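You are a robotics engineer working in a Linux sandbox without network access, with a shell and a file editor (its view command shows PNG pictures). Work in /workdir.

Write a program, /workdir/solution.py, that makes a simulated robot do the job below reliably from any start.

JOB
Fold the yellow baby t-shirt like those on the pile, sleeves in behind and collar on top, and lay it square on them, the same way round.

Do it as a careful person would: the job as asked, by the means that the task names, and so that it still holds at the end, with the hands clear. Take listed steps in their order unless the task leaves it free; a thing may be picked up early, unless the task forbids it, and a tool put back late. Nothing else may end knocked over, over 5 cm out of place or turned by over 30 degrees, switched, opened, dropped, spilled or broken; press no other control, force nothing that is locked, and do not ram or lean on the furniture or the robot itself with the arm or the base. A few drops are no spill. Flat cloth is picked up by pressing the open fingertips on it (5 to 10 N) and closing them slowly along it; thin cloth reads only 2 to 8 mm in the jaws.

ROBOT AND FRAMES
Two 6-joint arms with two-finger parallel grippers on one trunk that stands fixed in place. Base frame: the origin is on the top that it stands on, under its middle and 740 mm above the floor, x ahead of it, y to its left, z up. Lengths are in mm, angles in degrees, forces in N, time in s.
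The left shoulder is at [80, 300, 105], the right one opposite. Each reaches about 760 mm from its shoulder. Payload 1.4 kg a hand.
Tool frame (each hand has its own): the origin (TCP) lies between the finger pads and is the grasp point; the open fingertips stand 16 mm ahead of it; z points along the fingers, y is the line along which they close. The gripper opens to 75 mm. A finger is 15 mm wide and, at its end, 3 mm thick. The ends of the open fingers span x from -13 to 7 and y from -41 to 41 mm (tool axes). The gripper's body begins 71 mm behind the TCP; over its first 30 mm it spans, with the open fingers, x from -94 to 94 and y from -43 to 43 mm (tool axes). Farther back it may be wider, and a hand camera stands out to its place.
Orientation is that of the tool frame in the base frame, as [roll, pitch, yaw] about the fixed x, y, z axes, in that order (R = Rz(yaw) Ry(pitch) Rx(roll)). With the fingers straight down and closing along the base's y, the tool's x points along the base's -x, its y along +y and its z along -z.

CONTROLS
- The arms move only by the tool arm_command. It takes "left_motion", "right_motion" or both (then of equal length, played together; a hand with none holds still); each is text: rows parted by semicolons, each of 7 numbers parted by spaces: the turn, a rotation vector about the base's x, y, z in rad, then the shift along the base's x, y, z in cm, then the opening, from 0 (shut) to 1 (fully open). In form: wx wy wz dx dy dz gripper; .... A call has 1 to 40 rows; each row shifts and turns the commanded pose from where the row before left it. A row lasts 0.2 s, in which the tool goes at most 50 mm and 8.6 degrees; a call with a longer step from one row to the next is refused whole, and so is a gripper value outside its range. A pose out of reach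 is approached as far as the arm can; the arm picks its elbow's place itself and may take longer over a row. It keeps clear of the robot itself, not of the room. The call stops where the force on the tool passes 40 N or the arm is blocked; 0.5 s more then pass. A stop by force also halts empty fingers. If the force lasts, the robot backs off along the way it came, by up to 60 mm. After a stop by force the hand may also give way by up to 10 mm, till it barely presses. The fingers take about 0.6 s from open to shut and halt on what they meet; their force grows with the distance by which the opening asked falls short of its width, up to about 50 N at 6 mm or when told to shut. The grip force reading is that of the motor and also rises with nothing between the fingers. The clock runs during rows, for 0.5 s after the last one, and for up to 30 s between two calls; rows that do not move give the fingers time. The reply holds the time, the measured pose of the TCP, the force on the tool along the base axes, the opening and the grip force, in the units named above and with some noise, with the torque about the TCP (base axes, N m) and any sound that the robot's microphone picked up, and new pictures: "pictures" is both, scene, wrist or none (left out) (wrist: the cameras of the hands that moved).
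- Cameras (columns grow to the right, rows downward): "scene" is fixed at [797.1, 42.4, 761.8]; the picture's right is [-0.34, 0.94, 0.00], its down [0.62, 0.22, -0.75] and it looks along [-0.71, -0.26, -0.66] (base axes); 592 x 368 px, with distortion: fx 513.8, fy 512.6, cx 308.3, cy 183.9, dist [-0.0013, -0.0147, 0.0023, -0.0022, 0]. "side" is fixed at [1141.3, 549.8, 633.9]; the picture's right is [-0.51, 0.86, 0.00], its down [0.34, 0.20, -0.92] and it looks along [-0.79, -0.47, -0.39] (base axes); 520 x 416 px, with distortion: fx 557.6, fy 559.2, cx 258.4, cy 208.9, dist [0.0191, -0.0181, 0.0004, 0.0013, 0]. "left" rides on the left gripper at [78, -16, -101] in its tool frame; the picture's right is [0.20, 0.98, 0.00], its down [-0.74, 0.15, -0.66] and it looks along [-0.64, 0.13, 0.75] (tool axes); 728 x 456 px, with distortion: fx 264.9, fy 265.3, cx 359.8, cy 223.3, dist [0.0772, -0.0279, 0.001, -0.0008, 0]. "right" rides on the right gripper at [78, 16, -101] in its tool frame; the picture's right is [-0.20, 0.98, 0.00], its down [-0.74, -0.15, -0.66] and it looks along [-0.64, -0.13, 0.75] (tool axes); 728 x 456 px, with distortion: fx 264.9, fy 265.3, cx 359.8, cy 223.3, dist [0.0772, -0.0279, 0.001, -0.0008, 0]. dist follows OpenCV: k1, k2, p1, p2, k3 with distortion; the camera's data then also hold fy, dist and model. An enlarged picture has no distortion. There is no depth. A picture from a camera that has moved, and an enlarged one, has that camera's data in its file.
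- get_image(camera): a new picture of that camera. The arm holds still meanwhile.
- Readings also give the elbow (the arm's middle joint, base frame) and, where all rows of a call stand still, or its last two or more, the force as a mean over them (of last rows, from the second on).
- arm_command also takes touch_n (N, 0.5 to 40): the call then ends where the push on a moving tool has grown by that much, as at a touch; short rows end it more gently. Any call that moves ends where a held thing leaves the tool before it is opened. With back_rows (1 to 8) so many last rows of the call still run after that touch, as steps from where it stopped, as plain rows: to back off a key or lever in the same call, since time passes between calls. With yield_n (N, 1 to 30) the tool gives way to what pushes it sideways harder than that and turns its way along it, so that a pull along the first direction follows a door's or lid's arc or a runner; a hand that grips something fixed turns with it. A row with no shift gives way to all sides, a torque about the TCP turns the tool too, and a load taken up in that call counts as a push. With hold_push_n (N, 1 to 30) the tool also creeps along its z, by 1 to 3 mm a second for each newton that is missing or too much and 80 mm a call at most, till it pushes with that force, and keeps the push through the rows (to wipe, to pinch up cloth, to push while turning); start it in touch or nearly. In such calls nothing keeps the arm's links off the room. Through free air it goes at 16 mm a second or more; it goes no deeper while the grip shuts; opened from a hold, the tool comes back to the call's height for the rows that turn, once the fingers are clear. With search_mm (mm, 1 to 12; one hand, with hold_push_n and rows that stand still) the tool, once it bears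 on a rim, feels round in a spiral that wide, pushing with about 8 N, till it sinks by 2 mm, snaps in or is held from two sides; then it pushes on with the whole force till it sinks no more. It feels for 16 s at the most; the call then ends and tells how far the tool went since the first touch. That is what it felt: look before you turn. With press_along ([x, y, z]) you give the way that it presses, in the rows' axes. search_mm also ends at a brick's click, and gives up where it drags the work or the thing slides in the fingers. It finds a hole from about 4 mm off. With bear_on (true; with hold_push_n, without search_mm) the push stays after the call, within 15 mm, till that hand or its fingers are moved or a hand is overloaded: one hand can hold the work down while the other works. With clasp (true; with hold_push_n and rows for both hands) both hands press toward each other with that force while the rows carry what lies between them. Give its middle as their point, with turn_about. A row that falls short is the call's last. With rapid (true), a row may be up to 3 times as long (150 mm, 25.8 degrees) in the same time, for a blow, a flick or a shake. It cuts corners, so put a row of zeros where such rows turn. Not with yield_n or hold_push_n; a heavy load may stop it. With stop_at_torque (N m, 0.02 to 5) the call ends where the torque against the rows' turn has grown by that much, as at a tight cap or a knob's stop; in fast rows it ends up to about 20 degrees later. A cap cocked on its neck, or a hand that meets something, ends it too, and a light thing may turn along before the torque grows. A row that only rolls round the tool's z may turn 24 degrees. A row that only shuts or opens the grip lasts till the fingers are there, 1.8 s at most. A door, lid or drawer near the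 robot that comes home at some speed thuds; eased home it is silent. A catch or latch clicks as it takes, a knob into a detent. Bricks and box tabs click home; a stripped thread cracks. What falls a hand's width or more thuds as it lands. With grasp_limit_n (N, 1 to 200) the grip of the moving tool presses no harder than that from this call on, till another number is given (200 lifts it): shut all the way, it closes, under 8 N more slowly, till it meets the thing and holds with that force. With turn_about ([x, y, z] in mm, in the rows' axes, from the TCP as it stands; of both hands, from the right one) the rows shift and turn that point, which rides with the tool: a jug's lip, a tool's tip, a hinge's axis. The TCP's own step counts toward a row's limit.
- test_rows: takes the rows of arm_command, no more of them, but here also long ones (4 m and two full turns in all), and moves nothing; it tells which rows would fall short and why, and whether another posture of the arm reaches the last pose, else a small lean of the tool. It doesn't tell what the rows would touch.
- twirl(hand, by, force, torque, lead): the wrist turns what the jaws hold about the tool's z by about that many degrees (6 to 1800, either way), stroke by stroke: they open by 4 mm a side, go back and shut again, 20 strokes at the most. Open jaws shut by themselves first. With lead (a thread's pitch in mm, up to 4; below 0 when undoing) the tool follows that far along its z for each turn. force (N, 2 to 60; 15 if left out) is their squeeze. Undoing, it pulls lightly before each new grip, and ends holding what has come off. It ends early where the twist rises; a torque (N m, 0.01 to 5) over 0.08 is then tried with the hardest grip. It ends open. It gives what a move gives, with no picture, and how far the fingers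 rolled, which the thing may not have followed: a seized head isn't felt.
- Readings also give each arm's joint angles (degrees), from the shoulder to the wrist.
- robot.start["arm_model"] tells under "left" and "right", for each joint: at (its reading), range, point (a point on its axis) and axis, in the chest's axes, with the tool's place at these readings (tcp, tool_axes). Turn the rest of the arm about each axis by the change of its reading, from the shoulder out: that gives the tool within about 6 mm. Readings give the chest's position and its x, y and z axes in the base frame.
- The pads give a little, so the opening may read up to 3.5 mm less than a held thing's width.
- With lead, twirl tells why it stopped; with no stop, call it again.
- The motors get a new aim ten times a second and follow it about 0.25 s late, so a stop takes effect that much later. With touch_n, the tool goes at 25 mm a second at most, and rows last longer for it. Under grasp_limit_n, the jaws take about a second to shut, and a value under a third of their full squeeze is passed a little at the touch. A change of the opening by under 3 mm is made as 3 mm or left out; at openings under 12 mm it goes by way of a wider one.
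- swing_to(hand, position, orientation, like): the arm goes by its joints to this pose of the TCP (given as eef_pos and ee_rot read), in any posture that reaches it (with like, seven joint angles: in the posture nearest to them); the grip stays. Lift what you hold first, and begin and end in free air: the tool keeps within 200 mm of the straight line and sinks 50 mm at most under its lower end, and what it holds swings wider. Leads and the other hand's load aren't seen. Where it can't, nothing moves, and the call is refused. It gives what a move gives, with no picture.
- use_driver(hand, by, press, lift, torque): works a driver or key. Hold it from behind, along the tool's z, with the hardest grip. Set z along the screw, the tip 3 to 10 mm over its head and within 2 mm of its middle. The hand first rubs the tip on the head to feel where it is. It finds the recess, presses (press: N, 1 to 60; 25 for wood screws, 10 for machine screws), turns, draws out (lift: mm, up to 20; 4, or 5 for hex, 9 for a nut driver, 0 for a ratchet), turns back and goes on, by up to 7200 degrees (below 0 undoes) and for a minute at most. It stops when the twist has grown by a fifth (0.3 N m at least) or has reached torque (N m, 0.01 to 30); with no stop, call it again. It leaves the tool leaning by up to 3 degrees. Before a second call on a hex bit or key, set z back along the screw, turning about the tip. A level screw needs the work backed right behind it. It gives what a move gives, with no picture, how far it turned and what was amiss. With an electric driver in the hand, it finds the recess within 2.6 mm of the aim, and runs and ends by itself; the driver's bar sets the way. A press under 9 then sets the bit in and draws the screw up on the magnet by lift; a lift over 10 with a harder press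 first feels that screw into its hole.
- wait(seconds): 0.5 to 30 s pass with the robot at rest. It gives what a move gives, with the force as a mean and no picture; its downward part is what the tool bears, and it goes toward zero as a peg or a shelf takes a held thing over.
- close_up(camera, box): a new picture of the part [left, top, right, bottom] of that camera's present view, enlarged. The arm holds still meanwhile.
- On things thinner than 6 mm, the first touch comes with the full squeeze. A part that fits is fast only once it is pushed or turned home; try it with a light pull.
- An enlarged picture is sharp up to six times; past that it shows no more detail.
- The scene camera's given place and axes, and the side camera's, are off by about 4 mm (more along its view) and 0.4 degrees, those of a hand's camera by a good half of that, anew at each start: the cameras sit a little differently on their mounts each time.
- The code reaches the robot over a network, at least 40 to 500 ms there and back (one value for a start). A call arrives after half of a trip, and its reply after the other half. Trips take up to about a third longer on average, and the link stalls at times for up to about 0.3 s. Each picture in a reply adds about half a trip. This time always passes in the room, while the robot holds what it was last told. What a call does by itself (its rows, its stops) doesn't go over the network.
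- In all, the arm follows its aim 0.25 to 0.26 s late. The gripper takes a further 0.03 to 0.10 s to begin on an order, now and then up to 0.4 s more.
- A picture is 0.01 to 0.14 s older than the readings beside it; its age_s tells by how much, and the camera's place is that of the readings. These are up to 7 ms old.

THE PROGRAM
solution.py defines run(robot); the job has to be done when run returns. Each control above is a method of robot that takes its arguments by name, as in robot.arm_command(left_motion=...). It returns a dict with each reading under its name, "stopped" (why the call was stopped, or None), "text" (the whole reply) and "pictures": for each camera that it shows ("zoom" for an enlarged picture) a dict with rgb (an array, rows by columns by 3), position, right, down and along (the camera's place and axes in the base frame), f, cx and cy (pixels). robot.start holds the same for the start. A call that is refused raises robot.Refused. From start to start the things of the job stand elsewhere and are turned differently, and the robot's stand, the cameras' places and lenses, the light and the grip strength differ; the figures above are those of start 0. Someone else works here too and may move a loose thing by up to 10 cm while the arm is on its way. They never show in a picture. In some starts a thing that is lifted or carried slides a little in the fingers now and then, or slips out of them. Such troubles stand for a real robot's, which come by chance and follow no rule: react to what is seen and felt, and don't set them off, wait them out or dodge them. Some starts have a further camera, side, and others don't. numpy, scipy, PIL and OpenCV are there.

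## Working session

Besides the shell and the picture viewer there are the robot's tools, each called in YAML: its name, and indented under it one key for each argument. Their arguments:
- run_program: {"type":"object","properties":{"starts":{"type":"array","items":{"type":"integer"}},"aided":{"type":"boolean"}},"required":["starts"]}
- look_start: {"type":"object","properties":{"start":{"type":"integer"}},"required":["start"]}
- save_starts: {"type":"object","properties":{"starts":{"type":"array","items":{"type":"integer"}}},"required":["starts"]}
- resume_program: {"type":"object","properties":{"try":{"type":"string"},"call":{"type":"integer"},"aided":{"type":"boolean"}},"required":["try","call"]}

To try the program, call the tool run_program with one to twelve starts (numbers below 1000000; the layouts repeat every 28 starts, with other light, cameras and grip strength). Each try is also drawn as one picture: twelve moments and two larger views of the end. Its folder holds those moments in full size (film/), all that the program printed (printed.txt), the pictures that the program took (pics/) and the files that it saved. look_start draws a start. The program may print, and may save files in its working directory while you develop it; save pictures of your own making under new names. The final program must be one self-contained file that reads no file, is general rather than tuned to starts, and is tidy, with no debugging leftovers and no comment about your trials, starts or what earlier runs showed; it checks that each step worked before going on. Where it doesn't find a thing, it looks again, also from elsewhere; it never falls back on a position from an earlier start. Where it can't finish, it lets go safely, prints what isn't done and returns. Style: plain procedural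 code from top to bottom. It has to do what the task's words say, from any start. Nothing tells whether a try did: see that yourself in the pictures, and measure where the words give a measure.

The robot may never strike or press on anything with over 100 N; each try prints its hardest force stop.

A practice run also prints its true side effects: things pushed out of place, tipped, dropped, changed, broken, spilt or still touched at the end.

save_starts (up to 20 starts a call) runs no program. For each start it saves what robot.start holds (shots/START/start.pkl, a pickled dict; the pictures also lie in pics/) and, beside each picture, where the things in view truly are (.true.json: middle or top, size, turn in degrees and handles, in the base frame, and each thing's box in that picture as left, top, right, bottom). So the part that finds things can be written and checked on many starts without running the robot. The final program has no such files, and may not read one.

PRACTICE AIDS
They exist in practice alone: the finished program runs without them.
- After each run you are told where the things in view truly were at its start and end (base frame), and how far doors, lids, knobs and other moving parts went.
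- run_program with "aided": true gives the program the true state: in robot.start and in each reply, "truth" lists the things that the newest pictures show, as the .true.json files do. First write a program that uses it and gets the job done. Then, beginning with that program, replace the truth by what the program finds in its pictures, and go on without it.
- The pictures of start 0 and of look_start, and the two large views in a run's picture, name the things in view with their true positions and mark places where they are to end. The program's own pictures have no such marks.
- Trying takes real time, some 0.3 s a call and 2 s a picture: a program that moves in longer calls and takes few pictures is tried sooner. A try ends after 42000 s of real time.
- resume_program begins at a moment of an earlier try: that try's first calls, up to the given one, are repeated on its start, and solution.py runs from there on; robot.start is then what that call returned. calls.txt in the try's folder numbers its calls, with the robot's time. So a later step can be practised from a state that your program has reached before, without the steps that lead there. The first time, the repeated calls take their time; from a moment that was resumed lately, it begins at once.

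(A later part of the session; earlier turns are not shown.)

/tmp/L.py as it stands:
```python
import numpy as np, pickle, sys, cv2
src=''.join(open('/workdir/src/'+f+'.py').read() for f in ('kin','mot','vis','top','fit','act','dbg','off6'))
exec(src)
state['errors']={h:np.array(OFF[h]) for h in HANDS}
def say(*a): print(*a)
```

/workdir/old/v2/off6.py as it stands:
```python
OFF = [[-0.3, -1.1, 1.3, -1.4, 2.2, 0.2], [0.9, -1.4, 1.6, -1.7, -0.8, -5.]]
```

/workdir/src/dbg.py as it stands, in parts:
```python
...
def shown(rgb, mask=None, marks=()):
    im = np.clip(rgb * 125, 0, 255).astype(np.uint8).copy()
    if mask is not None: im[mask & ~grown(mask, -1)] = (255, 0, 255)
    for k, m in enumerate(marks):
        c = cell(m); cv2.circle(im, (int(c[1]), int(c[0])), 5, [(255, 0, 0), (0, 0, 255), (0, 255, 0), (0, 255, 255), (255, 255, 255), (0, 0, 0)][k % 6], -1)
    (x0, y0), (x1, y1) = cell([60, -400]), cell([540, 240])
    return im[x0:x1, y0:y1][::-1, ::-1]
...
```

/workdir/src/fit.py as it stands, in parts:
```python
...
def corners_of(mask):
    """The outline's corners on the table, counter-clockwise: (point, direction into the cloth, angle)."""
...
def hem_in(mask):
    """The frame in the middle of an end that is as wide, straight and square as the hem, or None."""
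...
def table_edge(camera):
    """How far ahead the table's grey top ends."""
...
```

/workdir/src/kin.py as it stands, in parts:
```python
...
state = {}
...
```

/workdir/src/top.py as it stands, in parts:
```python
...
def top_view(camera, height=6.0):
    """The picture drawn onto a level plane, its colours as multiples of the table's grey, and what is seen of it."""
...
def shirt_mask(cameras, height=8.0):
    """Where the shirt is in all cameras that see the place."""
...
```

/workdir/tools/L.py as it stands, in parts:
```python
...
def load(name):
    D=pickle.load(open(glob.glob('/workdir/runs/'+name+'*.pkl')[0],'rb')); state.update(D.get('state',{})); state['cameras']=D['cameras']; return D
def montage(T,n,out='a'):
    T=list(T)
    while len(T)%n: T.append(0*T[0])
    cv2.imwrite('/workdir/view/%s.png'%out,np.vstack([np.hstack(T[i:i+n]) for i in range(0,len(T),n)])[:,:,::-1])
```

```bash
cd /workdir; cat src/fold.py src/dbg.py src/main0.py; cat tools/L.py
```

```text
# ---------------------------------------------------------------- looking

SURVEY = {"left": np.array([-27.0, 7.0, 33.0, 88.0, -30.0, -105.0]),
          "right": np.array([-6.0, -9.0, 63.0, 88.0, 52.0, 88.0])}
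ASIDE = {"left": np.array([27.0, -32.0, 73.0, 92.0, -24.0, -105.0]),
         "right": np.array([-27.0, -19.0, 62.0, 92.0, -36.0, -105.0])}


def find_shirt(height=8.0):
    """The cameras that show the shirt, and its cells."""
    for postures in (SURVEY, ASIDE, SURVEY):
        cameras = state["cameras"] = views_from(postures)
        mask = shirt_mask(cameras, height)
        if mask.sum() > 6000:
            return cameras, mask
    raise Failed("the yellow t-shirt is not to be seen")


def find_pile():
    for postures in (ASIDE, SURVEY, PARKED):
        cameras = views_from(postures) + [look("scene")] * (postures is PARKED)
        keep_views("pile", cameras)
        for found in filter(None, map(pile_in, cameras)):
            state["pile"], state["pile size"] = found
            say("PILE", found[0][0], heading(found[0][1][0]), found[1])
            return
    raise Failed("the pile of folded shirts is not to be seen")


def lane(half):
    """The y about which something of this half width lies clear of the pile, and in reach of both hands."""
    y = state["pile"][0][1]
    return np.clip(y - 100.0 - half, -140.0, -70.0) if y > -100.0 else np.clip(y + 100.0 + half, -100.0, 0.0)


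# ---------------------------------------------------------------- spreading the shirt out

def laying(spots, inwards, apart, hang, end, line, run, **grip):
    """Lifts the shirt till it hangs, turns the spots' line, and draws it down over the length run to the frame end."""
    middle = np.mean(spots, 0)
    turn = wrap(line - heading(spots[0] - spots[-1])) * (len(spots) - 1)
    hub, top = out_of(end, [(min(run, 190.0), 0.0), (run, 0.0)])
    close = length(spots[0] - spots[-1])
    way = [(0.85 * middle + 0.15 * hub, 80.0, 0.0, close, 0.0), ((middle + hub) / 2, 0.85 * hang, 0.4, close, 0.0),
           (hub, hang + 30.0, 1.0, close, 0.0), (top, hang + 15.0, 1.0, apart, 0.0),
           (out_of(end, (0.7 * run, 0.0)), hang - 45.0, 1.0, apart, 0.0),
           (out_of(end, (45.0, 0.0)), 35.0, 1.0, apart, 0.0), (end[0], 8.0, 1.0, apart, 10.0)]
    return action(spots, inwards, [[stop(xy + gap / 2 * toward(heading(spot - middle) + share * turn), z, share * turn, tilt * end[1][0])
                                    for xy, z, share, gap, tilt in way] for spot in spots], brush=10.0, **grip)


def longest_run(end):
    return min(state["edge"] + 70.0, FARTHEST - 55.0) - end[0][0]


def spreadings(corners, apart=None):
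    """Ways to lift the shirt by one or two corners, and to lay it down toward the robot with them that far apart."""
    spots, inwards = [point + 16.0 * inward for point, inward, _ in corners], [inward for _, inward, _ in corners]
    apart = apart or length(spots[0] - spots[-1])
    end = frame_at((190.0, lane(apart / 2 + 30.0)), 0.0)
    lines = sorted((90.0, -90.0), key=lambda line: abs(wrap(line - heading(spots[0] - spots[-1]))))
    return (laying(spots, inwards, apart, 310.0, end, line, longest_run(end), opening=52.0, slack=80.0, thick=30.0, edge=False)
            for line in lines[:len(spots)])


def stretch():
    """Draws the hands apart till the cloth between them is taut; tells how far apart the fingertips then are."""
    poses = {hand: pose(hand) for hand in HANDS}
    room = max(400.0 - length(poses["left"][0] - poses["right"][0]), 4.0) / 2
    move({hand: [(p + [0.0, SIDE[hand] * room, 0.0], axes, 0.0)] for hand, (p, axes) in poses.items()}, speed=8.0, touch_n=5.0)
    left, right = (p + axes @ FINGERTIPS for p, axes in map(pose, HANDS))
    return length(left - right)


def spread(mask):
    """Shakes out the shirt by two corners, above all by the one that hung lowest the last time."""
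    middle, held = points_of(mask).mean(0), state["held"]

    def promise(corner):
        point, _, angle = corner
        for place, worth in held:
            if length(point - place) < 55.0:
                return worth
        return (point[0] - held[0][0][0] if held else length(point - middle)) + 0.7 * (120.0 - angle)

    def worth(corners):
        fresh = [all(length(point - place) > 55.0 for place, _ in held) for point, _, _ in corners]
        apart = length(corners[0][0] - corners[-1][0])
        return sum(map(promise, corners)) + 2.0 * min(apart, 200.0) + 0.2 * apart - 500.0 * (not any(fresh))

    corners = corners_of(mask)
    pairs = [pair for pair in itertools.combinations(corners, 2) if length(pair[0][0] - pair[1][0]) > 140.0]
    for chosen in sorted(pairs, key=worth, reverse=True)[:8] + sorted(zip(corners), key=worth, reverse=True):
        plan = first_plan(spreadings(chosen))
        if plan:
            break
    else:
        raise Failed("no corner of the shirt is in reach")
    say("SPREAD", [(c[0].round(), round(c[2]), round(promise(c))) for c in chosen])
    if not grab(plan, mask):
        state["held"] = held + [(point, -100.0) for point, _, _ in chosen]
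        return
    if carry(plan, 0, 3) and len(chosen) == 2:
        plan = replanned(plan, spreadings(chosen, stretch() - 14.0)) or plan
    finish(plan, 3)
    state["held"] = [(job["stops"][-3, :2], 0.7 * promise(chosen[job["number"]])) for job in plan["jobs"].values()]


def folding_place():
    """Where the hem is to lie: the body clear of the pile, and turned away from it as far as the sleeve needs."""
    y = lane(HALF_WIDTH + 15.0)
    short = np.clip(y + 300.0 - state["pile"][0][1], 0.0, 60.0) * (state["pile"][0][1] > y)
    return frame_at((np.clip(state["edge"] - SHIRT_LENGTH - 10.0, 130.0 + 0.3 * short, 160.0), y), -short / 4.0)


def lay_by_hem(mask, hem, face_up):
    """Lays the shirt face down at the folding place or, where that needs too great a turn, part of the way round.

    Tells whether it was laid at the folding place.
    """
    spots = []
    for side in SIDES[::-1] if face_up else SIDES:
        v = side * (edge_at(mask, hem, 24.0, side) - 24.0)
        spots.append(out_of(hem, (extent(mask, hem, 0, v)[0] + 22.0, v)))
    apart, inwards, place = length(spots[0] - spots[1]) + 2.0, [hem[1][0]] * 2, folding_place()
    end, aside = (out_of(place, (18.0, 0.0)), place[1]), frame_at((285.0, lane(0.0) + 50.0), -90.0)
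    ways = [(end, heading(end[1][1]), longest_run(end) - less) for less in (0.0, 40.0)]
    plan = direct = first_plan(laying(spots, inwards, apart, 303.0, *way, slack=45.0) for way in ways)
    plan = plan or first_plan(laying(spots, inwards, apart, 303.0, aside, 0.0, run, slack=45.0) for run in (230.0, 180.0, 130.0))
    say("HEM", hem[0], round(heading(hem[1][0])), "up" * face_up, "direct" if direct else "turn" if plan else "none")
    if not plan:
        spread(mask)
    elif grab(plan, mask):
        finish(plan)
        state["held"] = [(job["stops"][-3, :2], -100.0) for job in plan["jobs"].values()]
    return bool(direct)


def flat_frame(mask, hem):
    """The frame of the shirt if it lies flat with its sleeves out and its collar ahead, else None."""
    rows = np.array([30.0, 70.0, 110.0, 150.0])
    edges = np.array([extent(mask, hem, 1, u) for u in rows])
    slope, start = np.polyfit(rows, edges.mean(1), 1)
    frame = frame_at(out_of(hem, (0.0, start + 30.0 * slope)), heading(hem[1][0]) + np.degrees(slope) / 2)
    ends = [out_of(frame, (extent(mask, frame, 0, v)[1], v)) for v in (-85.0, -42.0, 0.0, 42.0, 85.0)]
    short = [(u - into(frame, end)[0]) * (end[0] < state["edge"] - 12.0) for u, end in zip((304, 325, 315, 325, 304), ends)]
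    sleeves = [(side * into(frame, points_of(mask))[:, 1]).max() for side in SIDES]
    say("  flat?", frame[0], round(heading(frame[1][0])), "widths", np.ptp(edges, axis=1), "short", np.array(short), "sleeves", np.array(sleeves))
    flat = np.ptp(edges, axis=1).min() > 2 * HALF_WIDTH - 22.0 and max(short) < 22.0 and min(sleeves) > 142.0
    return frame if flat and abs(heading(frame[1][0])) < 30.0 else None


def flatten():
    """Works on the shirt till it lies flat and face down; gives its cells and its frame."""
    lays = 0
    for step in range(24):
        cameras, mask = find_shirt()
        hem, face_up = hem_in(mask), shows_print(cameras, mask)
        frame = hem and not face_up and flat_frame(mask, hem)
        if frame and all(first_plan(side_folds(mask, frame, side)) for side in SIDES):
            return mask, frame
        if hem and lays < 6:
            lays += 1 + 2 * lay_by_hem(mask, hem, face_up)
        else:
            spread(mask)
            lays = 0
    raise Failed("the shirt does not come to lie flat")


# ---------------------------------------------------------------- folding and stacking

CREASE = 86.0  # from the shirt's middle line to where a side is turned over


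def side_folds(mask, frame, side):
    """Ways to turn one side of the body, with its sleeve, onto the back."""
    points = into(frame, points_of(mask)) * [1.0, side]
    points = points[points[:, 0] > 170.0]
    cuff = points[points[:, 1] > points[:, 1].max() - 30.0, 0].mean()
    out = side * frame[1][1]
    for low in (26.0, 45.0, 65.0):
        near, far = (edge_at(mask, frame, u, side) - 22.0 for u in (low, cuff))
        arm, end = far - CREASE, 157.0 - near
        body = [(low, near - 6, 25, 0), (low, near - 16, 40, 0), (low, end + 14, 52, 0), (low, end - 1, 48, 10),
                (low, end - 8, 35, 25), (low, end, 14, 35)]
        sleeve = [(cuff, far - 4, 25, 0), (cuff, far - 22, 50, 0), (cuff, CREASE + 10, arm + 15, 0),
                  (cuff - 2, CREASE - 0.45 * arm, 0.85 * arm + 13, 10), (cuff - 4, CREASE - arm + 8, 45, 25),
                  (cuff - 4, CREASE - arm + 6, 20, 35)]
        ways = [[stop(out_of(frame, (u, side * v)), z, 0.0, tilt * out) for u, v, z, tilt in way] for way in (body, sleeve)]
        yield action(out_of(frame, [(low, side * near), (cuff, side * far)]), [-out, -out], ways, slack=30.0)


def half_folds(mask, frame):
    """Ways to turn the hem of the narrowed shirt over onto its shoulders."""
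    hem, chest = extent(mask, frame, 1, 28.0), extent(mask, frame, 1, 250.0)
    for inset in (24.0, 17.0):
        spots, ways = [], []
        for v in hem + [inset, -inset]:
            start, end = extent(mask, frame, 0, v)[0] + 24.0, SHIRT_LENGTH - 38.0
            spots.append(out_of(frame, (start, v)))
            arch = [(0.02, 0.2, 0.0), (0.14, 0.4, 0.0), (0.5, 0.47, 5.0), (0.78, 0.37, 15.0), (0.94, 0.23, 25.0), (1.0, 0.1, 35.0)]
            ways.append([stop(out_of(frame, (start + share * (end - start), v + share * (chest - hem).mean())),
                              rise * (end - start), 0.0, -tilt * frame[1][0]) for share, rise, tilt in arch])
        yield action(spots, [frame[1][0]] * 2, ways, opening=48.0, thick=18.0)


def fold(mask, frame):
    """Folds the flat shirt into a packet that lies face down; gives its cells, or None if a fold went wrong."""
    for side in SIDES:
        plan = first_plan(side_folds(mask, frame, side))
        say("SIDE", side)
        if not (plan and grab(plan, mask) and finish(plan)):
            return None
        mask = find_shirt(10.0)[1]
        edges = np.array([edge_at(mask, frame, u, side) for u in range(20, 290, 38)])
        say("  edges", edges, np.array([edge_at(mask, frame, u, -side) for u in range(20, 290, 38)]), extent(mask, frame, 0, 0.0))
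        if np.abs(edges - 75.0).max() > 25.0:
            return None
    plan = first_plan(half_folds(mask, frame))
    say("HALF")
    if not (plan and grab(plan, mask) and finish(plan)):
        return None
    return find_shirt(18.0)[1]


def packet_in(mask, way):
    """The frame in the middle of a packet's closed end that points about this way, its length and width, and how well it fills them."""
    middle, _, turn = cv2.minAreaRect(points_of(mask).astype(np.float32))
    frame = frame_at(middle, turn + 90.0 * np.round(wrap(way - turn) / 90.0))
    frame = fitted_box(mask, True, np.sqrt(12.0) * into(frame, points_of(mask)).std(0), frame)[0]
    size = np.ptp(np.percentile(into(frame, points_of(mask)), [0.2, 99.8], axis=0), axis=0)
    return (out_of(frame, (extent(mask, frame, 0, 0.0)[0], 0.0)), frame[1]), size, mask.sum() / size.prod()


def turnings(mask, packet, long, goal, floor):
    """Ways to lift a packet by the corners of its closed end, and to lay it down turned over, with its collar ahead in goal."""
    turn = wrap(heading(-goal[1][0]) - heading(packet[1][0]))
    corners = extent(mask, packet, 1, 35.0) + [24.0, -24.0]
    spots = out_of(packet, [(extent(mask, packet, 0, v)[0] + 32.0, v) for v in corners])
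    end, high = 26.0 - long / 2, floor + long + 15.0
    for over in (95.0, 80.0, 65.0, 50.0, 35.0, 20.0):
        short = max(80.0 - over, 0.0)
        way = [(out_of(packet, (u, corners.mean())), z, 0.0, 0.0) for u, z in ((35.0, 100.0), (80.0, long + 25.0))]
        way += [(out_of(goal, (a, 0.0)), z, turn, tilt) for a, z, tilt in (
            (over, high, 0.0), (over - 30.0, high - 42.0, 0.0), (end + 62.0 - short, floor + 90.0, 10.0),
            (end + 20.0 - 0.7 * short, floor + 52.0, 25.0), (end - 0.2 * short, floor + 26.0, 35.0))]
        ways = [[stop(xy + v * toward(heading(packet[1][1]) + turned), z, turned, tilt * goal[1][0]) for xy, z, turned, tilt in way]
                for v in corners - corners.mean()]
        yield action(spots, [packet[1][0]] * 2, ways, opening=56.0, slack=8.0, thick=30.0)


def follow_pile(cameras):
    """Notes where the pile stands now, from pictures that show only a part of it."""
    found, seen = max(map(pile_cells, cameras), key=lambda cells: largest(cells[0]).sum())
    frame, misfit = fitted_box(found & box(state["pile"], (-200, 200), (-200, 200)), seen, state["pile size"], state["pile"])
    say("  pile now", frame[0], heading(frame[1][0]), misfit, found.sum())
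    keep_views("hover", cameras)


def stack(mask, way):
    """Turns the packet over onto the pile; tells whether it got there."""
    packet, size, fill = packet_in(mask, way)
    say("PACKET", packet[0], heading(packet[1][0]), size, fill)
    plan = first_plan(turnings(mask, packet, size[0], state["pile"], PILE_HEIGHT))
    if not (plan and grab(plan, mask)):
        return False
    carry(plan, 0, 3)
    follow_pile([look(hand) for hand in HANDS])
    return finish(plan, 3)

import time, pickle, json, traceback
np.set_printoptions(precision=0, suppress=True, linewidth=200)
T0 = time.time()
def say(*a):
    with open('log.txt', 'a') as f: print(*[round(float(x), 2) if isinstance(x, (float, np.floating)) else x for x in a], file=f)
def log(rows, options, r):
    s = ' | '.join('%s %s lag%s F%s w%.1f/%d' % (h[0], np.round(pose(h)[0] + pose(h)[1] @ FINGERTIPS).astype(int), np.round(lag(h)).astype(int), np.round(r[h + '_wrist_force']).astype(int), width(h), r[h + '_grip_force']) for h in rows)
    keys = tuple(k + ':' for k in r if 'reach' not in k and 'sound' not in k) + ('left joints allow', 'right joints allow')
    extra = [l for l in r['text'].split('\n') if l.strip() and not l.startswith(keys)]
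    say('  t%.1f real%.0f n%d %s %s %s' % (r['time_s'], time.time() - T0, len(next(iter(rows.values()))), s, 'PUSH' * ('hold_push_n' in options), ('!! ' + ' '.join(extra)[:300]) * bool(extra)))
    note(r)
def note(r):
    for t in r.get('truth', []) or []:
        if t['name'] == 'baby t-shirt': state['truth'] = t
def note_why(*a): state['why'] = state.get('why', [])[-30:] + [a]
def why():
    for w in state.pop('why', []): say('WHY', *w)
def shown(rgb, mask=None, marks=()):
    im = np.clip(rgb * 125, 0, 255).astype(np.uint8).copy()
    if mask is not None: im[mask & ~grown(mask, -1)] = (255, 0, 255)
    for k, m in enumerate(marks):
        c = cell(m); cv2.circle(im, (int(c[1]), int(c[0])), 5, [(255, 0, 0), (0, 0, 255), (0, 255, 0), (0, 255, 255), (255, 255, 255), (0, 0, 0)][k % 6], -1)
    (x0, y0), (x1, y1) = cell([60, -400]), cell([540, 240])
    return im[x0:x1, y0:y1][::-1, ::-1]
def keep_views(tag, cameras, **more):
    n = state['kept'] = state.get('kept', 0) + 1; name = 'top%02d_%s' % (n, tag)
    pickle.dump(dict(cameras=cameras, state={k: v for k, v in state.items() if k not in ('robot', 'last', 'why', 'cameras')}, time=state['last']['time_s'], **more), open(name + '.pkl', 'wb'))
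    return name
def keep(plan, mask):
    tag = traceback.extract_stack()[-3].name if plan else 'end'; jobs = [plan['jobs'][h] for h in HANDS if h in plan['jobs']] if plan else []
    name = keep_views(tag, state['cameras'], plan=plan)
    cv2.imwrite(name + '.png', shown(top_view(state['cameras'][0])[0], mask, [j['spot'] for j in jobs] + [j['stops'][-3, :2] for j in jobs])[:, :, ::-1])
    t = state.get('truth')
    say('KEPT', name, 't', state['last']['time_s'], 'area', int(mask.sum()), 'cost', plan and round(plan['cost']), t and [np.round(t[k]).astype(int).tolist() for k in ('own_corners', 'neck', 'top_z')] or '')
def zoom(point, size, cam='side'):
    if cam not in state['robot'].start['pictures'] and state['robot'].start['time_s'] < 1: cam = 'scene'
    c = look(cam); u, v = project(c, point); r = size / 2 * c['lens'][0, 0] / length(point - c['position']); h, w = c['rgb'].shape[:2]
    u, v = np.clip(u, r * 1.25, w - r * 1.25), np.clip(v, r, h - r)
    return state['robot'].close_up(camera=cam, box=[int(u - r * 1.25), int(v - r), int(u + r * 1.25), int(v + r)])

def run(robot):
    begin(robot)
    try:
        say('CAL', calibrate()); find_pile(); state['held'] = []
        state['edge'] = table_edge(views_from(SURVEY)[0]); say('EDGE', state['edge'])
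        mask, frame = flatten()
        mask = fold(mask, frame)
        if mask is not None and stack(mask, heading(frame[1][0])):
            keep_views('done', views_from(ASIDE)); zoom(at(state['pile'][0], 50), 230)
    except Failed as e: print(e); why()
    keep(None, find_shirt()[1]); print('real', int(time.time() - T0))
import numpy as np, pickle, sys, cv2, glob, json, os
exec(''.join(open('/workdir/src/'+f+'.py').read() for f in ('kin','mot','vis','top','fit','act','fold','dbg','off6')))
state['errors']={h:np.array(OFF[h]) for h in HANDS}
state.update(edge=485., pile=frame_at((291,194),182), held=[]); state['pile size']=np.array([160.,150])
def say(*a): print(*[round(float(x), 2) if isinstance(x, (float, np.floating)) else x for x in a])
def load(name):
    D=pickle.load(open(glob.glob('/workdir/runs/'+name+'*.pkl')[0],'rb')); state.update(D.get('state',{})); state['cameras']=D['cameras']; return D
def montage(T,n,out='a'):
    T=list(T)
    while len(T)%n: T.append(0*T[0])
    cv2.imwrite('/workdir/view/%s.png'%out,np.vstack([np.hstack(T[i:i+n]) for i in range(0,len(T),n)])[:,:,::-1])
```

```bash
cd /workdir; cat /tmp/t1.py; ls runs | tr '\n' ' '; ls runs/008_start6; nproc; df -h /workdir | tail -1
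```

```text
exec(open('/workdir/tools/L.py').read())
for s in (0,1,2,3,4,5,6,7,8,9,10,14):
    out=[]
    for k in range(1,7):
        D=pickle.load(open(glob.glob('/workdir/runs/008_start%d/top0%d*.pkl'%(s,k))[0],'rb')); cams=D['cameras']
        try:
            if k==1: state['edge']=table_edge(cams[0]); out.append(state['edge'])
            m=shirt_mask(cams[:1]); h=hem_in(m)
            out.append((k,len(corners_of(m)),h and int(heading(h[1][0])),'up'*int(shows_print(cams,m))))
        except Exception as e: out.append(repr(e)[:30])
    print(s,out)
004_start0 005_start0 005_start15 005_start8 005_start9 006_start0 006_start15 006_start8 006_start9 007_start0 007_start15 007_start20 007_start3 007_start7 007_start9 008_start0 008_start1 008_start10 008_start14 008_start2 008_start3 008_start4 008_start5 008_start6 008_start7 008_start8 008_start9 009_start0 009_start1 010_start0 010_start1 010_start3 010_start9 011_start6 012_start6 013_start6 014_start6 015_start0 015_start11 015_start14 015_start2 015_start5 015_start6 015_start7 015_start9 016_start6 017_start6 018_start6 019_start6 020_start6 021_start6 022_start6 023_start6 024_start6 025_start6 026_start6 027_start6 028_start6 029_start6 030_start6 031_start6 032_start6 033_start6 034_start6 035_start6 036_start6 037_start6 038_start6 039_start6 040_start6 041_start6 042_start6 043_start6 044_start6 045_start6 046_start6 calls.txt
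film.png
log.txt
printed.txt
replies.txt
solution.py
top01_drag.pkl
top01_drag.png
top02_drag.pkl
top02_drag.png
top03_ends.pkl
top03_ends.png
top04_pair.pkl
top04_pair.png
top05_pair.pkl
top05_pair.png
top06_end.pkl
top06_end.png
2
/dev/vda        252G  3.4G   78G   5% /
```

```bash
cd /workdir; cat > /tmp/t2.py <<'E'
exec(open('/workdir/tools/L.py').read())
T=[]
for s,k in [(2,5),(5,5),(6,5),(6,6),(7,5),(7,6),(9,6),(0,2),(0,6),(3,4),(5,2),(9,2)]:
    D=pickle.load(open(glob.glob('/workdir/runs/008_start%d/top01*.pkl'%(s))[0],'rb')); state['edge']=table_edge(D['cameras'][0])
    D=pickle.load(open(glob.glob('/workdir/runs/008_start%d/top0%d*.pkl'%(s,k))[0],'rb')); cams=D['cameras']
    m=shirt_mask(cams[:1]); h=hem_in(m); C=corners_of(m)
    im=shown(top_view(cams[0])[0],m,[c[0] for c in C]).copy()
    cv2.putText(im,'%d/%d'%(s,k),(5,25),0,0.8,(255,255,255),2)
    print(s,k,[(c[0].round().tolist(),round(c[2])) for c in C], h and h[0])
    T.append(cv2.resize(im,None,fx=0.7,fy=0.7,interpolation=cv2.INTER_AREA))
montage(T,4)
E
python3 /tmp/t2.py
```

```text
2 5 [([196.0, -257.0], 107), ([441.0, -281.0], 104), ([413.0, 60.0], 106), ([361.0, 45.0], 136), ([198.0, -14.0], 129)] None
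5 5 [([185.0, -242.0], 102), ([366.0, -282.0], 124), ([424.0, -303.0], 101), ([446.0, 19.0], 150), ([396.0, 87.0], 98), ([340.0, 57.0], 119), ([205.0, 5.0], 119)] None
6 5 [([181.0, -243.0], 110), ([422.0, -279.0], 89), ([479.0, -145.0], 138), ([469.0, -58.0], 132), ([374.0, 51.0], 85), ([207.0, 6.0], 122)] None
6 6 [([176.0, -239.0], 94), ([420.0, -236.0], 93), ([453.0, -93.0], 133), ([428.0, -8.0], 135), ([370.0, 53.0], 133), ([222.0, 23.0], 133), ([155.0, -119.0], 150)] None
7 5 [([149.0, -197.0], 130), ([423.0, -241.0], 124), ([474.0, -149.0], 130), ([466.0, -74.0], 145), ([378.0, 86.0], 100), ([318.0, 56.0], 115), ([213.0, -10.0], 133)] None
7 6 [([176.0, -236.0], 108), ([414.0, -252.0], 130), ([468.0, -155.0], 134), ([459.0, -76.0], 144), ([408.0, 33.0], 110), ([209.0, -12.0], 129), ([161.0, -116.0], 146)] None
9 6 [([197.0, -245.0], 93), ([353.0, -263.0], 120), ([411.0, -289.0], 99), ([483.0, -125.0], 139), ([475.0, -44.0], 131), ([417.0, 61.0], 67), ([355.0, 51.0], 115), ([204.0, 4.0], 118)] None
0 2 [([161.0, -350.0], 130), ([315.0, -388.0], 112), ([399.0, -190.0], 107), ([233.0, -109.0], 103), ([225.0, -168.0], 134), ([138.0, -291.0], 111)] [ 361. -291.]
0 6 [([175.0, -245.0], 122), ([403.0, -273.0], 128), ([468.0, -135.0], 130), ([455.0, -46.0], 135), ([322.0, 74.0], 95), ([201.0, 0.0], 125), ([154.0, -99.0], 149)] [ 289. -256.]
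3 4 [([167.0, -262.0], 86), ([382.0, -232.0], 115), ([413.0, -49.0], 94), ([348.0, -42.0], 116), ([222.0, 4.0], 81)] [ 275. -253.]
5 2 [([262.0, -350.0], 117), ([330.0, -354.0], 107), ([348.0, -152.0], 124), ([233.0, -100.0], 90)] [ 351. -254.]
9 2 [([312.0, -375.0], 84), ([420.0, -175.0], 94), ([265.0, -20.0], 103), ([173.0, -105.0], 126)] [343. -97.]
```

View /workdir/view/a.png

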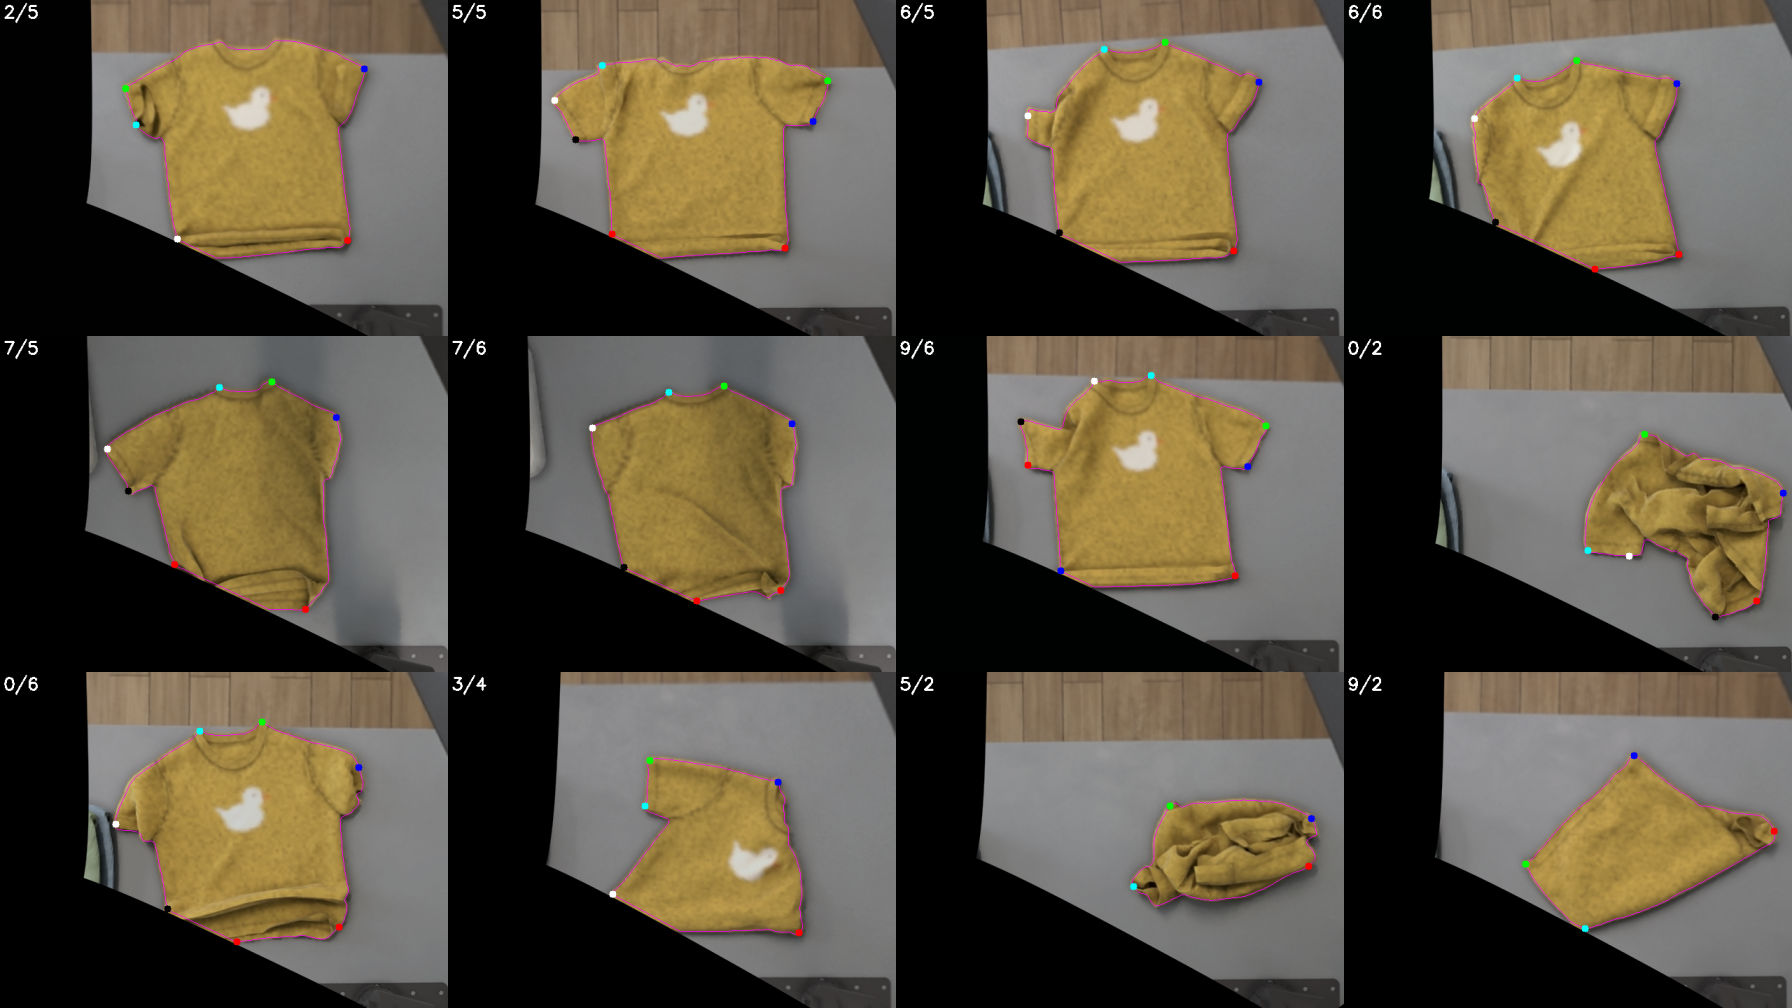

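```bash
cd /workdir; cat tools/mock.py; ls runs/046_start6 runs/020_start6 runs/021_start6; cat tools/piles.json | head -c 1500; cat src/off6.py
```

```text
"""Kinematic stand-in for the robot, to catch code errors and bad poses."""
import sys, pickle, os, runpy, numpy as np, cv2
sys.path.insert(0,'/workdir/tools'); sys.path.insert(0,'/workdir/src')
import kin, cam as C
from scipy.spatial.transform import Rotation as Rot
R=[(0,122),(195,122),(195,162),(250,190),(295,103),(325,43),(315,0)]
SHIRT=np.array(R+[(u,-v) for u,v in R[::-1]],float)
def clipv(P,lo,hi): return np.c_[P[:,0],np.clip(P[:,1],lo,hi)]
X0,YC=[float(v) for v in os.environ.get('PLACE','150,-100').split(',')]
F=np.array([X0,YC]); D=np.array([0,80])
SCENES=[np.c_[390-np.minimum(SHIRT[:,0],230),SHIRT[:,1]-130],np.c_[290+SHIRT[:,1],15-np.minimum(SHIRT[:,0],200)],SHIRT+F,clipv(SHIRT,-200,75)+F+D,clipv(SHIRT,-73,73)+F+D,np.c_[np.maximum(SHIRT[:,0],155)-60,clipv(SHIRT,-77,77)[:,1]]+F+D]
class Mock:
    class Refused(Exception): pass
    def __init__(s,n,poly=None):
        s.start=pickle.load(open(f'/workdir/shots/{n}/start.pkl','rb')); s.t=0; s.held=0; s.rng=np.random.default_rng(n)
        s.p={h:np.array(s.start[h+'_eef_pos']) for h in kin.HANDS}; s.R={h:Rot.from_euler('xyz',s.start[h+'_ee_rot'],degrees=True).as_matrix() for h in kin.HANDS}
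        s.p0=dict(s.p); s.R0=dict(s.R); s.w={h:75. for h in kin.HANDS}; s.place(); s.calls=0; s.scene=int(os.environ.get('SCENE',0)); s.holding=False
        import json,glob
        s.pile=[t for f in glob.glob(f'/workdir/shots/{n}/pics/*.true.json') for t in json.load(open(f))['things'] if t['name'].startswith('folded') and t['centre'][2]>20]
    def place(s):
        a=s.rng.normal(0,12); s.M=kin.rot('z',a)[:2,:2]; s.o=np.array([150,-130])+s.rng.normal(0,10,2)
    def truth(s):
        w=lambda p:(list(s.M@np.array(p,float)+s.o)+[2.])
        return [dict(name='baby t-shirt',own_corners=[[*SCENES[min(s.scene,len(SCENES)-1)][i],2.] for i in (0,-1,3,-4)],neck=w((320,0)),centre=w((160,0)),lies_open=0.7,top_z=10)]+s.pile[:1]
    def pic(s,name):
        c=dict(s.start['pictures'][name])
        if name in s.p:
            T=s.R[name]@s.R0[name].T; c['position']=s.p[name]+T@(c['position']-s.p0[name])
            for k in('right','down','along'): c[k]=T@c[k]
        H,W=c['rgb'].shape[:2]; im=np.full((H,W,3),(130,126,118),np.uint8)
        def fill(P,z,col):
            P=np.concatenate([np.linspace(a,b,12) for a,b in zip(P,np.roll(P,-1,0))]); uv=C.project(c,np.c_[P,np.full(len(P),z)]); uv=uv[uv[:,0]>-5e3]
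            if len(uv)>2: cv2.fillPoly(im,[uv.astype(np.int32)],col)
        for t in s.pile[:1]: fill(np.array([(-81,-89),(81,-89),(81,89),(-81,89)])@kin.rot('z',t['yaw'])[:2,:2].T+t['centre'][:2],40,(145,158,128))
        fill(SCENES[min(s.scene,len(SCENES)-1)],5,(190,150,70)); c['rgb']=im; return c
    def reply(s,pics=()):
        r=dict(stopped=None,text='',time_s=s.t,pictures={n:s.pic(n) for n in pics},truth=s.truth())
        for h in s.p: r.update({h+'_eef_pos':list(s.p[h]),h+'_ee_rot':list(Rot.from_matrix(s.R[h]).as_euler('xyz',degrees=True)),h+'_width':s.w[h],h+'_wrist_force':[0,0,0],h+'_grip_force':10})
        return r
    def arm_command(s,left_motion=None,right_motion=None,pictures='none',rapid=False,**kw):
        M={h:np.array([[float(v) for v in r.split()] for r in m.split(';')]) for h,m in(('left',left_motion),('right',right_motion)) if m}
        n={len(m) for m in M.values()}; assert len(n)==1 and max(n)<=40; n=max(n); k=3 if rapid else 1; s.calls+=1; st=None; warn={}
        for i in range(n):
            for h,m in M.items():
                r=m[i]; assert np.linalg.norm(r[3:6])<=5*k+1e-3 and np.linalg.norm(r[:3])<=0.1501*k and 0<=r[6]<=1,(h,r)
                s.p[h]=s.p[h]+r[3:6]*10; s.R[h]=Rot.from_rotvec(r[:3]).as_matrix()@s.R[h]; s.w[h]=r[6]*75
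                q,mg=G['joints_for'](h,*G['offset'](h,s.p[h],s.R[h],1))
                mg=mg.min()
                if mg<-1.5: warn[h,'joint']=(i,q.round(),round(mg),s.p[h].round())
                rm=G['room_for'](h,*G['offset'](h,s.p[h],s.R[h],1))[0].min()
                if rm<min(mg,0)-1: warn[h,'self']=(i,round(rm*2+10),s.p[h].round())
                b=G['arm_balls'](h,q)
                if (b[0][17:,2]-b[1][17:]).min()<0: warn[h,'table']=(i,s.p[h].round())
            g=G['gaps'](*[G['arm_balls'](h,G['joints_for'](h,s.p[h],s.R[h])[0]) for h in s.p]).min()
            if g<5: warn['arms']=(i,round(g),s.p['left'].round(),s.p['right'].round())
        if 'hold_push_n' in kw:
            s.scene+=1; s.holding=True
            for h in M: s.w[h]=4.0
        if s.holding: s.held+=n*0.2+0.7
        if min(s.w[h] for h in M)>10: s.holding=False
        for k,v in warn.items(): print('WARN call',s.calls,k,v)
        s.t+=n*0.2+0.7
        r=s.reply({'none':[],'wrist':list(M),'scene':['scene'],'both':['scene']+list(M)}[pictures]); r['stopped']=st; return r
    def get_image(s,camera): return dict(pictures={camera:s.pic(camera)},text='',stopped=None,truth=s.truth())
    def close_up(s,camera,box):
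        c=s.pic(camera); l,t,r,b=box; k=c['rgb'].shape[1]/(r-l); c['rgb']=cv2.resize(c['rgb'][int(t):int(b),int(l):int(r)],None,fx=k,fy=k)
        c['f']*=k; c['cx']=(c['cx']-l)*k; c['cy']=(c['cy']-t)*k; c.pop('fy'); c.pop('dist'); return dict(pictures={'zoom':c},text='',stopped=None)
    def wait(s,seconds): s.t+=seconds; return s.reply()
if __name__=='__main__':
    os.makedirs('/tmp/mock',exist_ok=True); os.chdir('/tmp/mock'); os.system('rm -f /tmp/mock/*')
    G={}; exec(open('/workdir/solution.py').read(),G); G['OFF']={h:np.zeros(15) for h in kin.HANDS}; G['calibrate']=lambda:True
    for n in sys.argv[1:]:
        m=Mock(int(n)); G['run'](m); print('mock',n,'t',round(m.t),'held',round(m.held),'calls',m.calls)
runs/020_start6:
calls.txt
film
film.png
log.txt
pics
printed.txt
replies.txt
solution.py
top01_turn.pkl
top01_turn.png
top02_hem.pkl
top02_hem.png
top03_side.pkl
top03_side.png
top04_side.pkl
top04_side.png
top05_half.pkl
top05_half.png
top06_half.pkl
top06_half.png
top07_half.pkl
top07_half.png
top08_transfer.pkl
top08_transfer.png
top09_end.pkl
top09_end.png

runs/021_start6:
calls.txt
film
film.png
log.txt
pics
printed.txt
replies.txt
solution.py
top01_side.pkl
top01_side.png
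top02_side.pkl
top02_side.png
top03_half.pkl
top03_half.png
top04_half.pkl
top04_half.png
top05_transfer.pkl
top05_transfer.png
top06_transfer.pkl
top06_transfer.png
top07_end.pkl
top07_end.png

runs/046_start6:
calls.txt
film
film.png
log.txt
pics
printed.txt
replies.txt
solution.py
top01_u.pkl
top01_u.png
top02_end.pkl
top02_end.png
[[0, 265, 149, 90], [1, 275, 183, 97], [2, 259, 213, 91], [3, 320, 184, 92], [4, 232, 225, 95], [5, 239, 199, 91], [6, 275, 166, 95], [7, 125, -557, -89], [8, 270, 173, 87], [9, 288, 192, 90], [10, 223, 217, 90], [11, 244, 263, 98], [12, 224, 141, 90], [13, 300, 166, 94], [14, 186, -504, -82], [15, 287, 167, 95], [16, 300, 190, 89], [17, 270, 141, 95], [18, 275, 144, 87], [19, 139, -537, -86], [20, 302, 163, 85], [21, 306, 208, 90], [22, 279, 180, 96], [23], [24, 276, 258, 96], [25, 237, 199, 90], [26, 328, 161, 92], [27, 252, 256, 95]]OFF = {'left': [-0.48, 0.24, 0.257, -1.419, 1.833, 0.025, -4.678, -0.839, -2.316, -0.113, 0.053, -0.014, 3.401, 0.304, -8.829], 'right': [0.028, 0.496, 0.796, -2.559, -1.072, -4.962, -6.283, 5.429, -0.855, 0.189, 0.443, -0.045, 2.637, 1.472, -8.225]}
```

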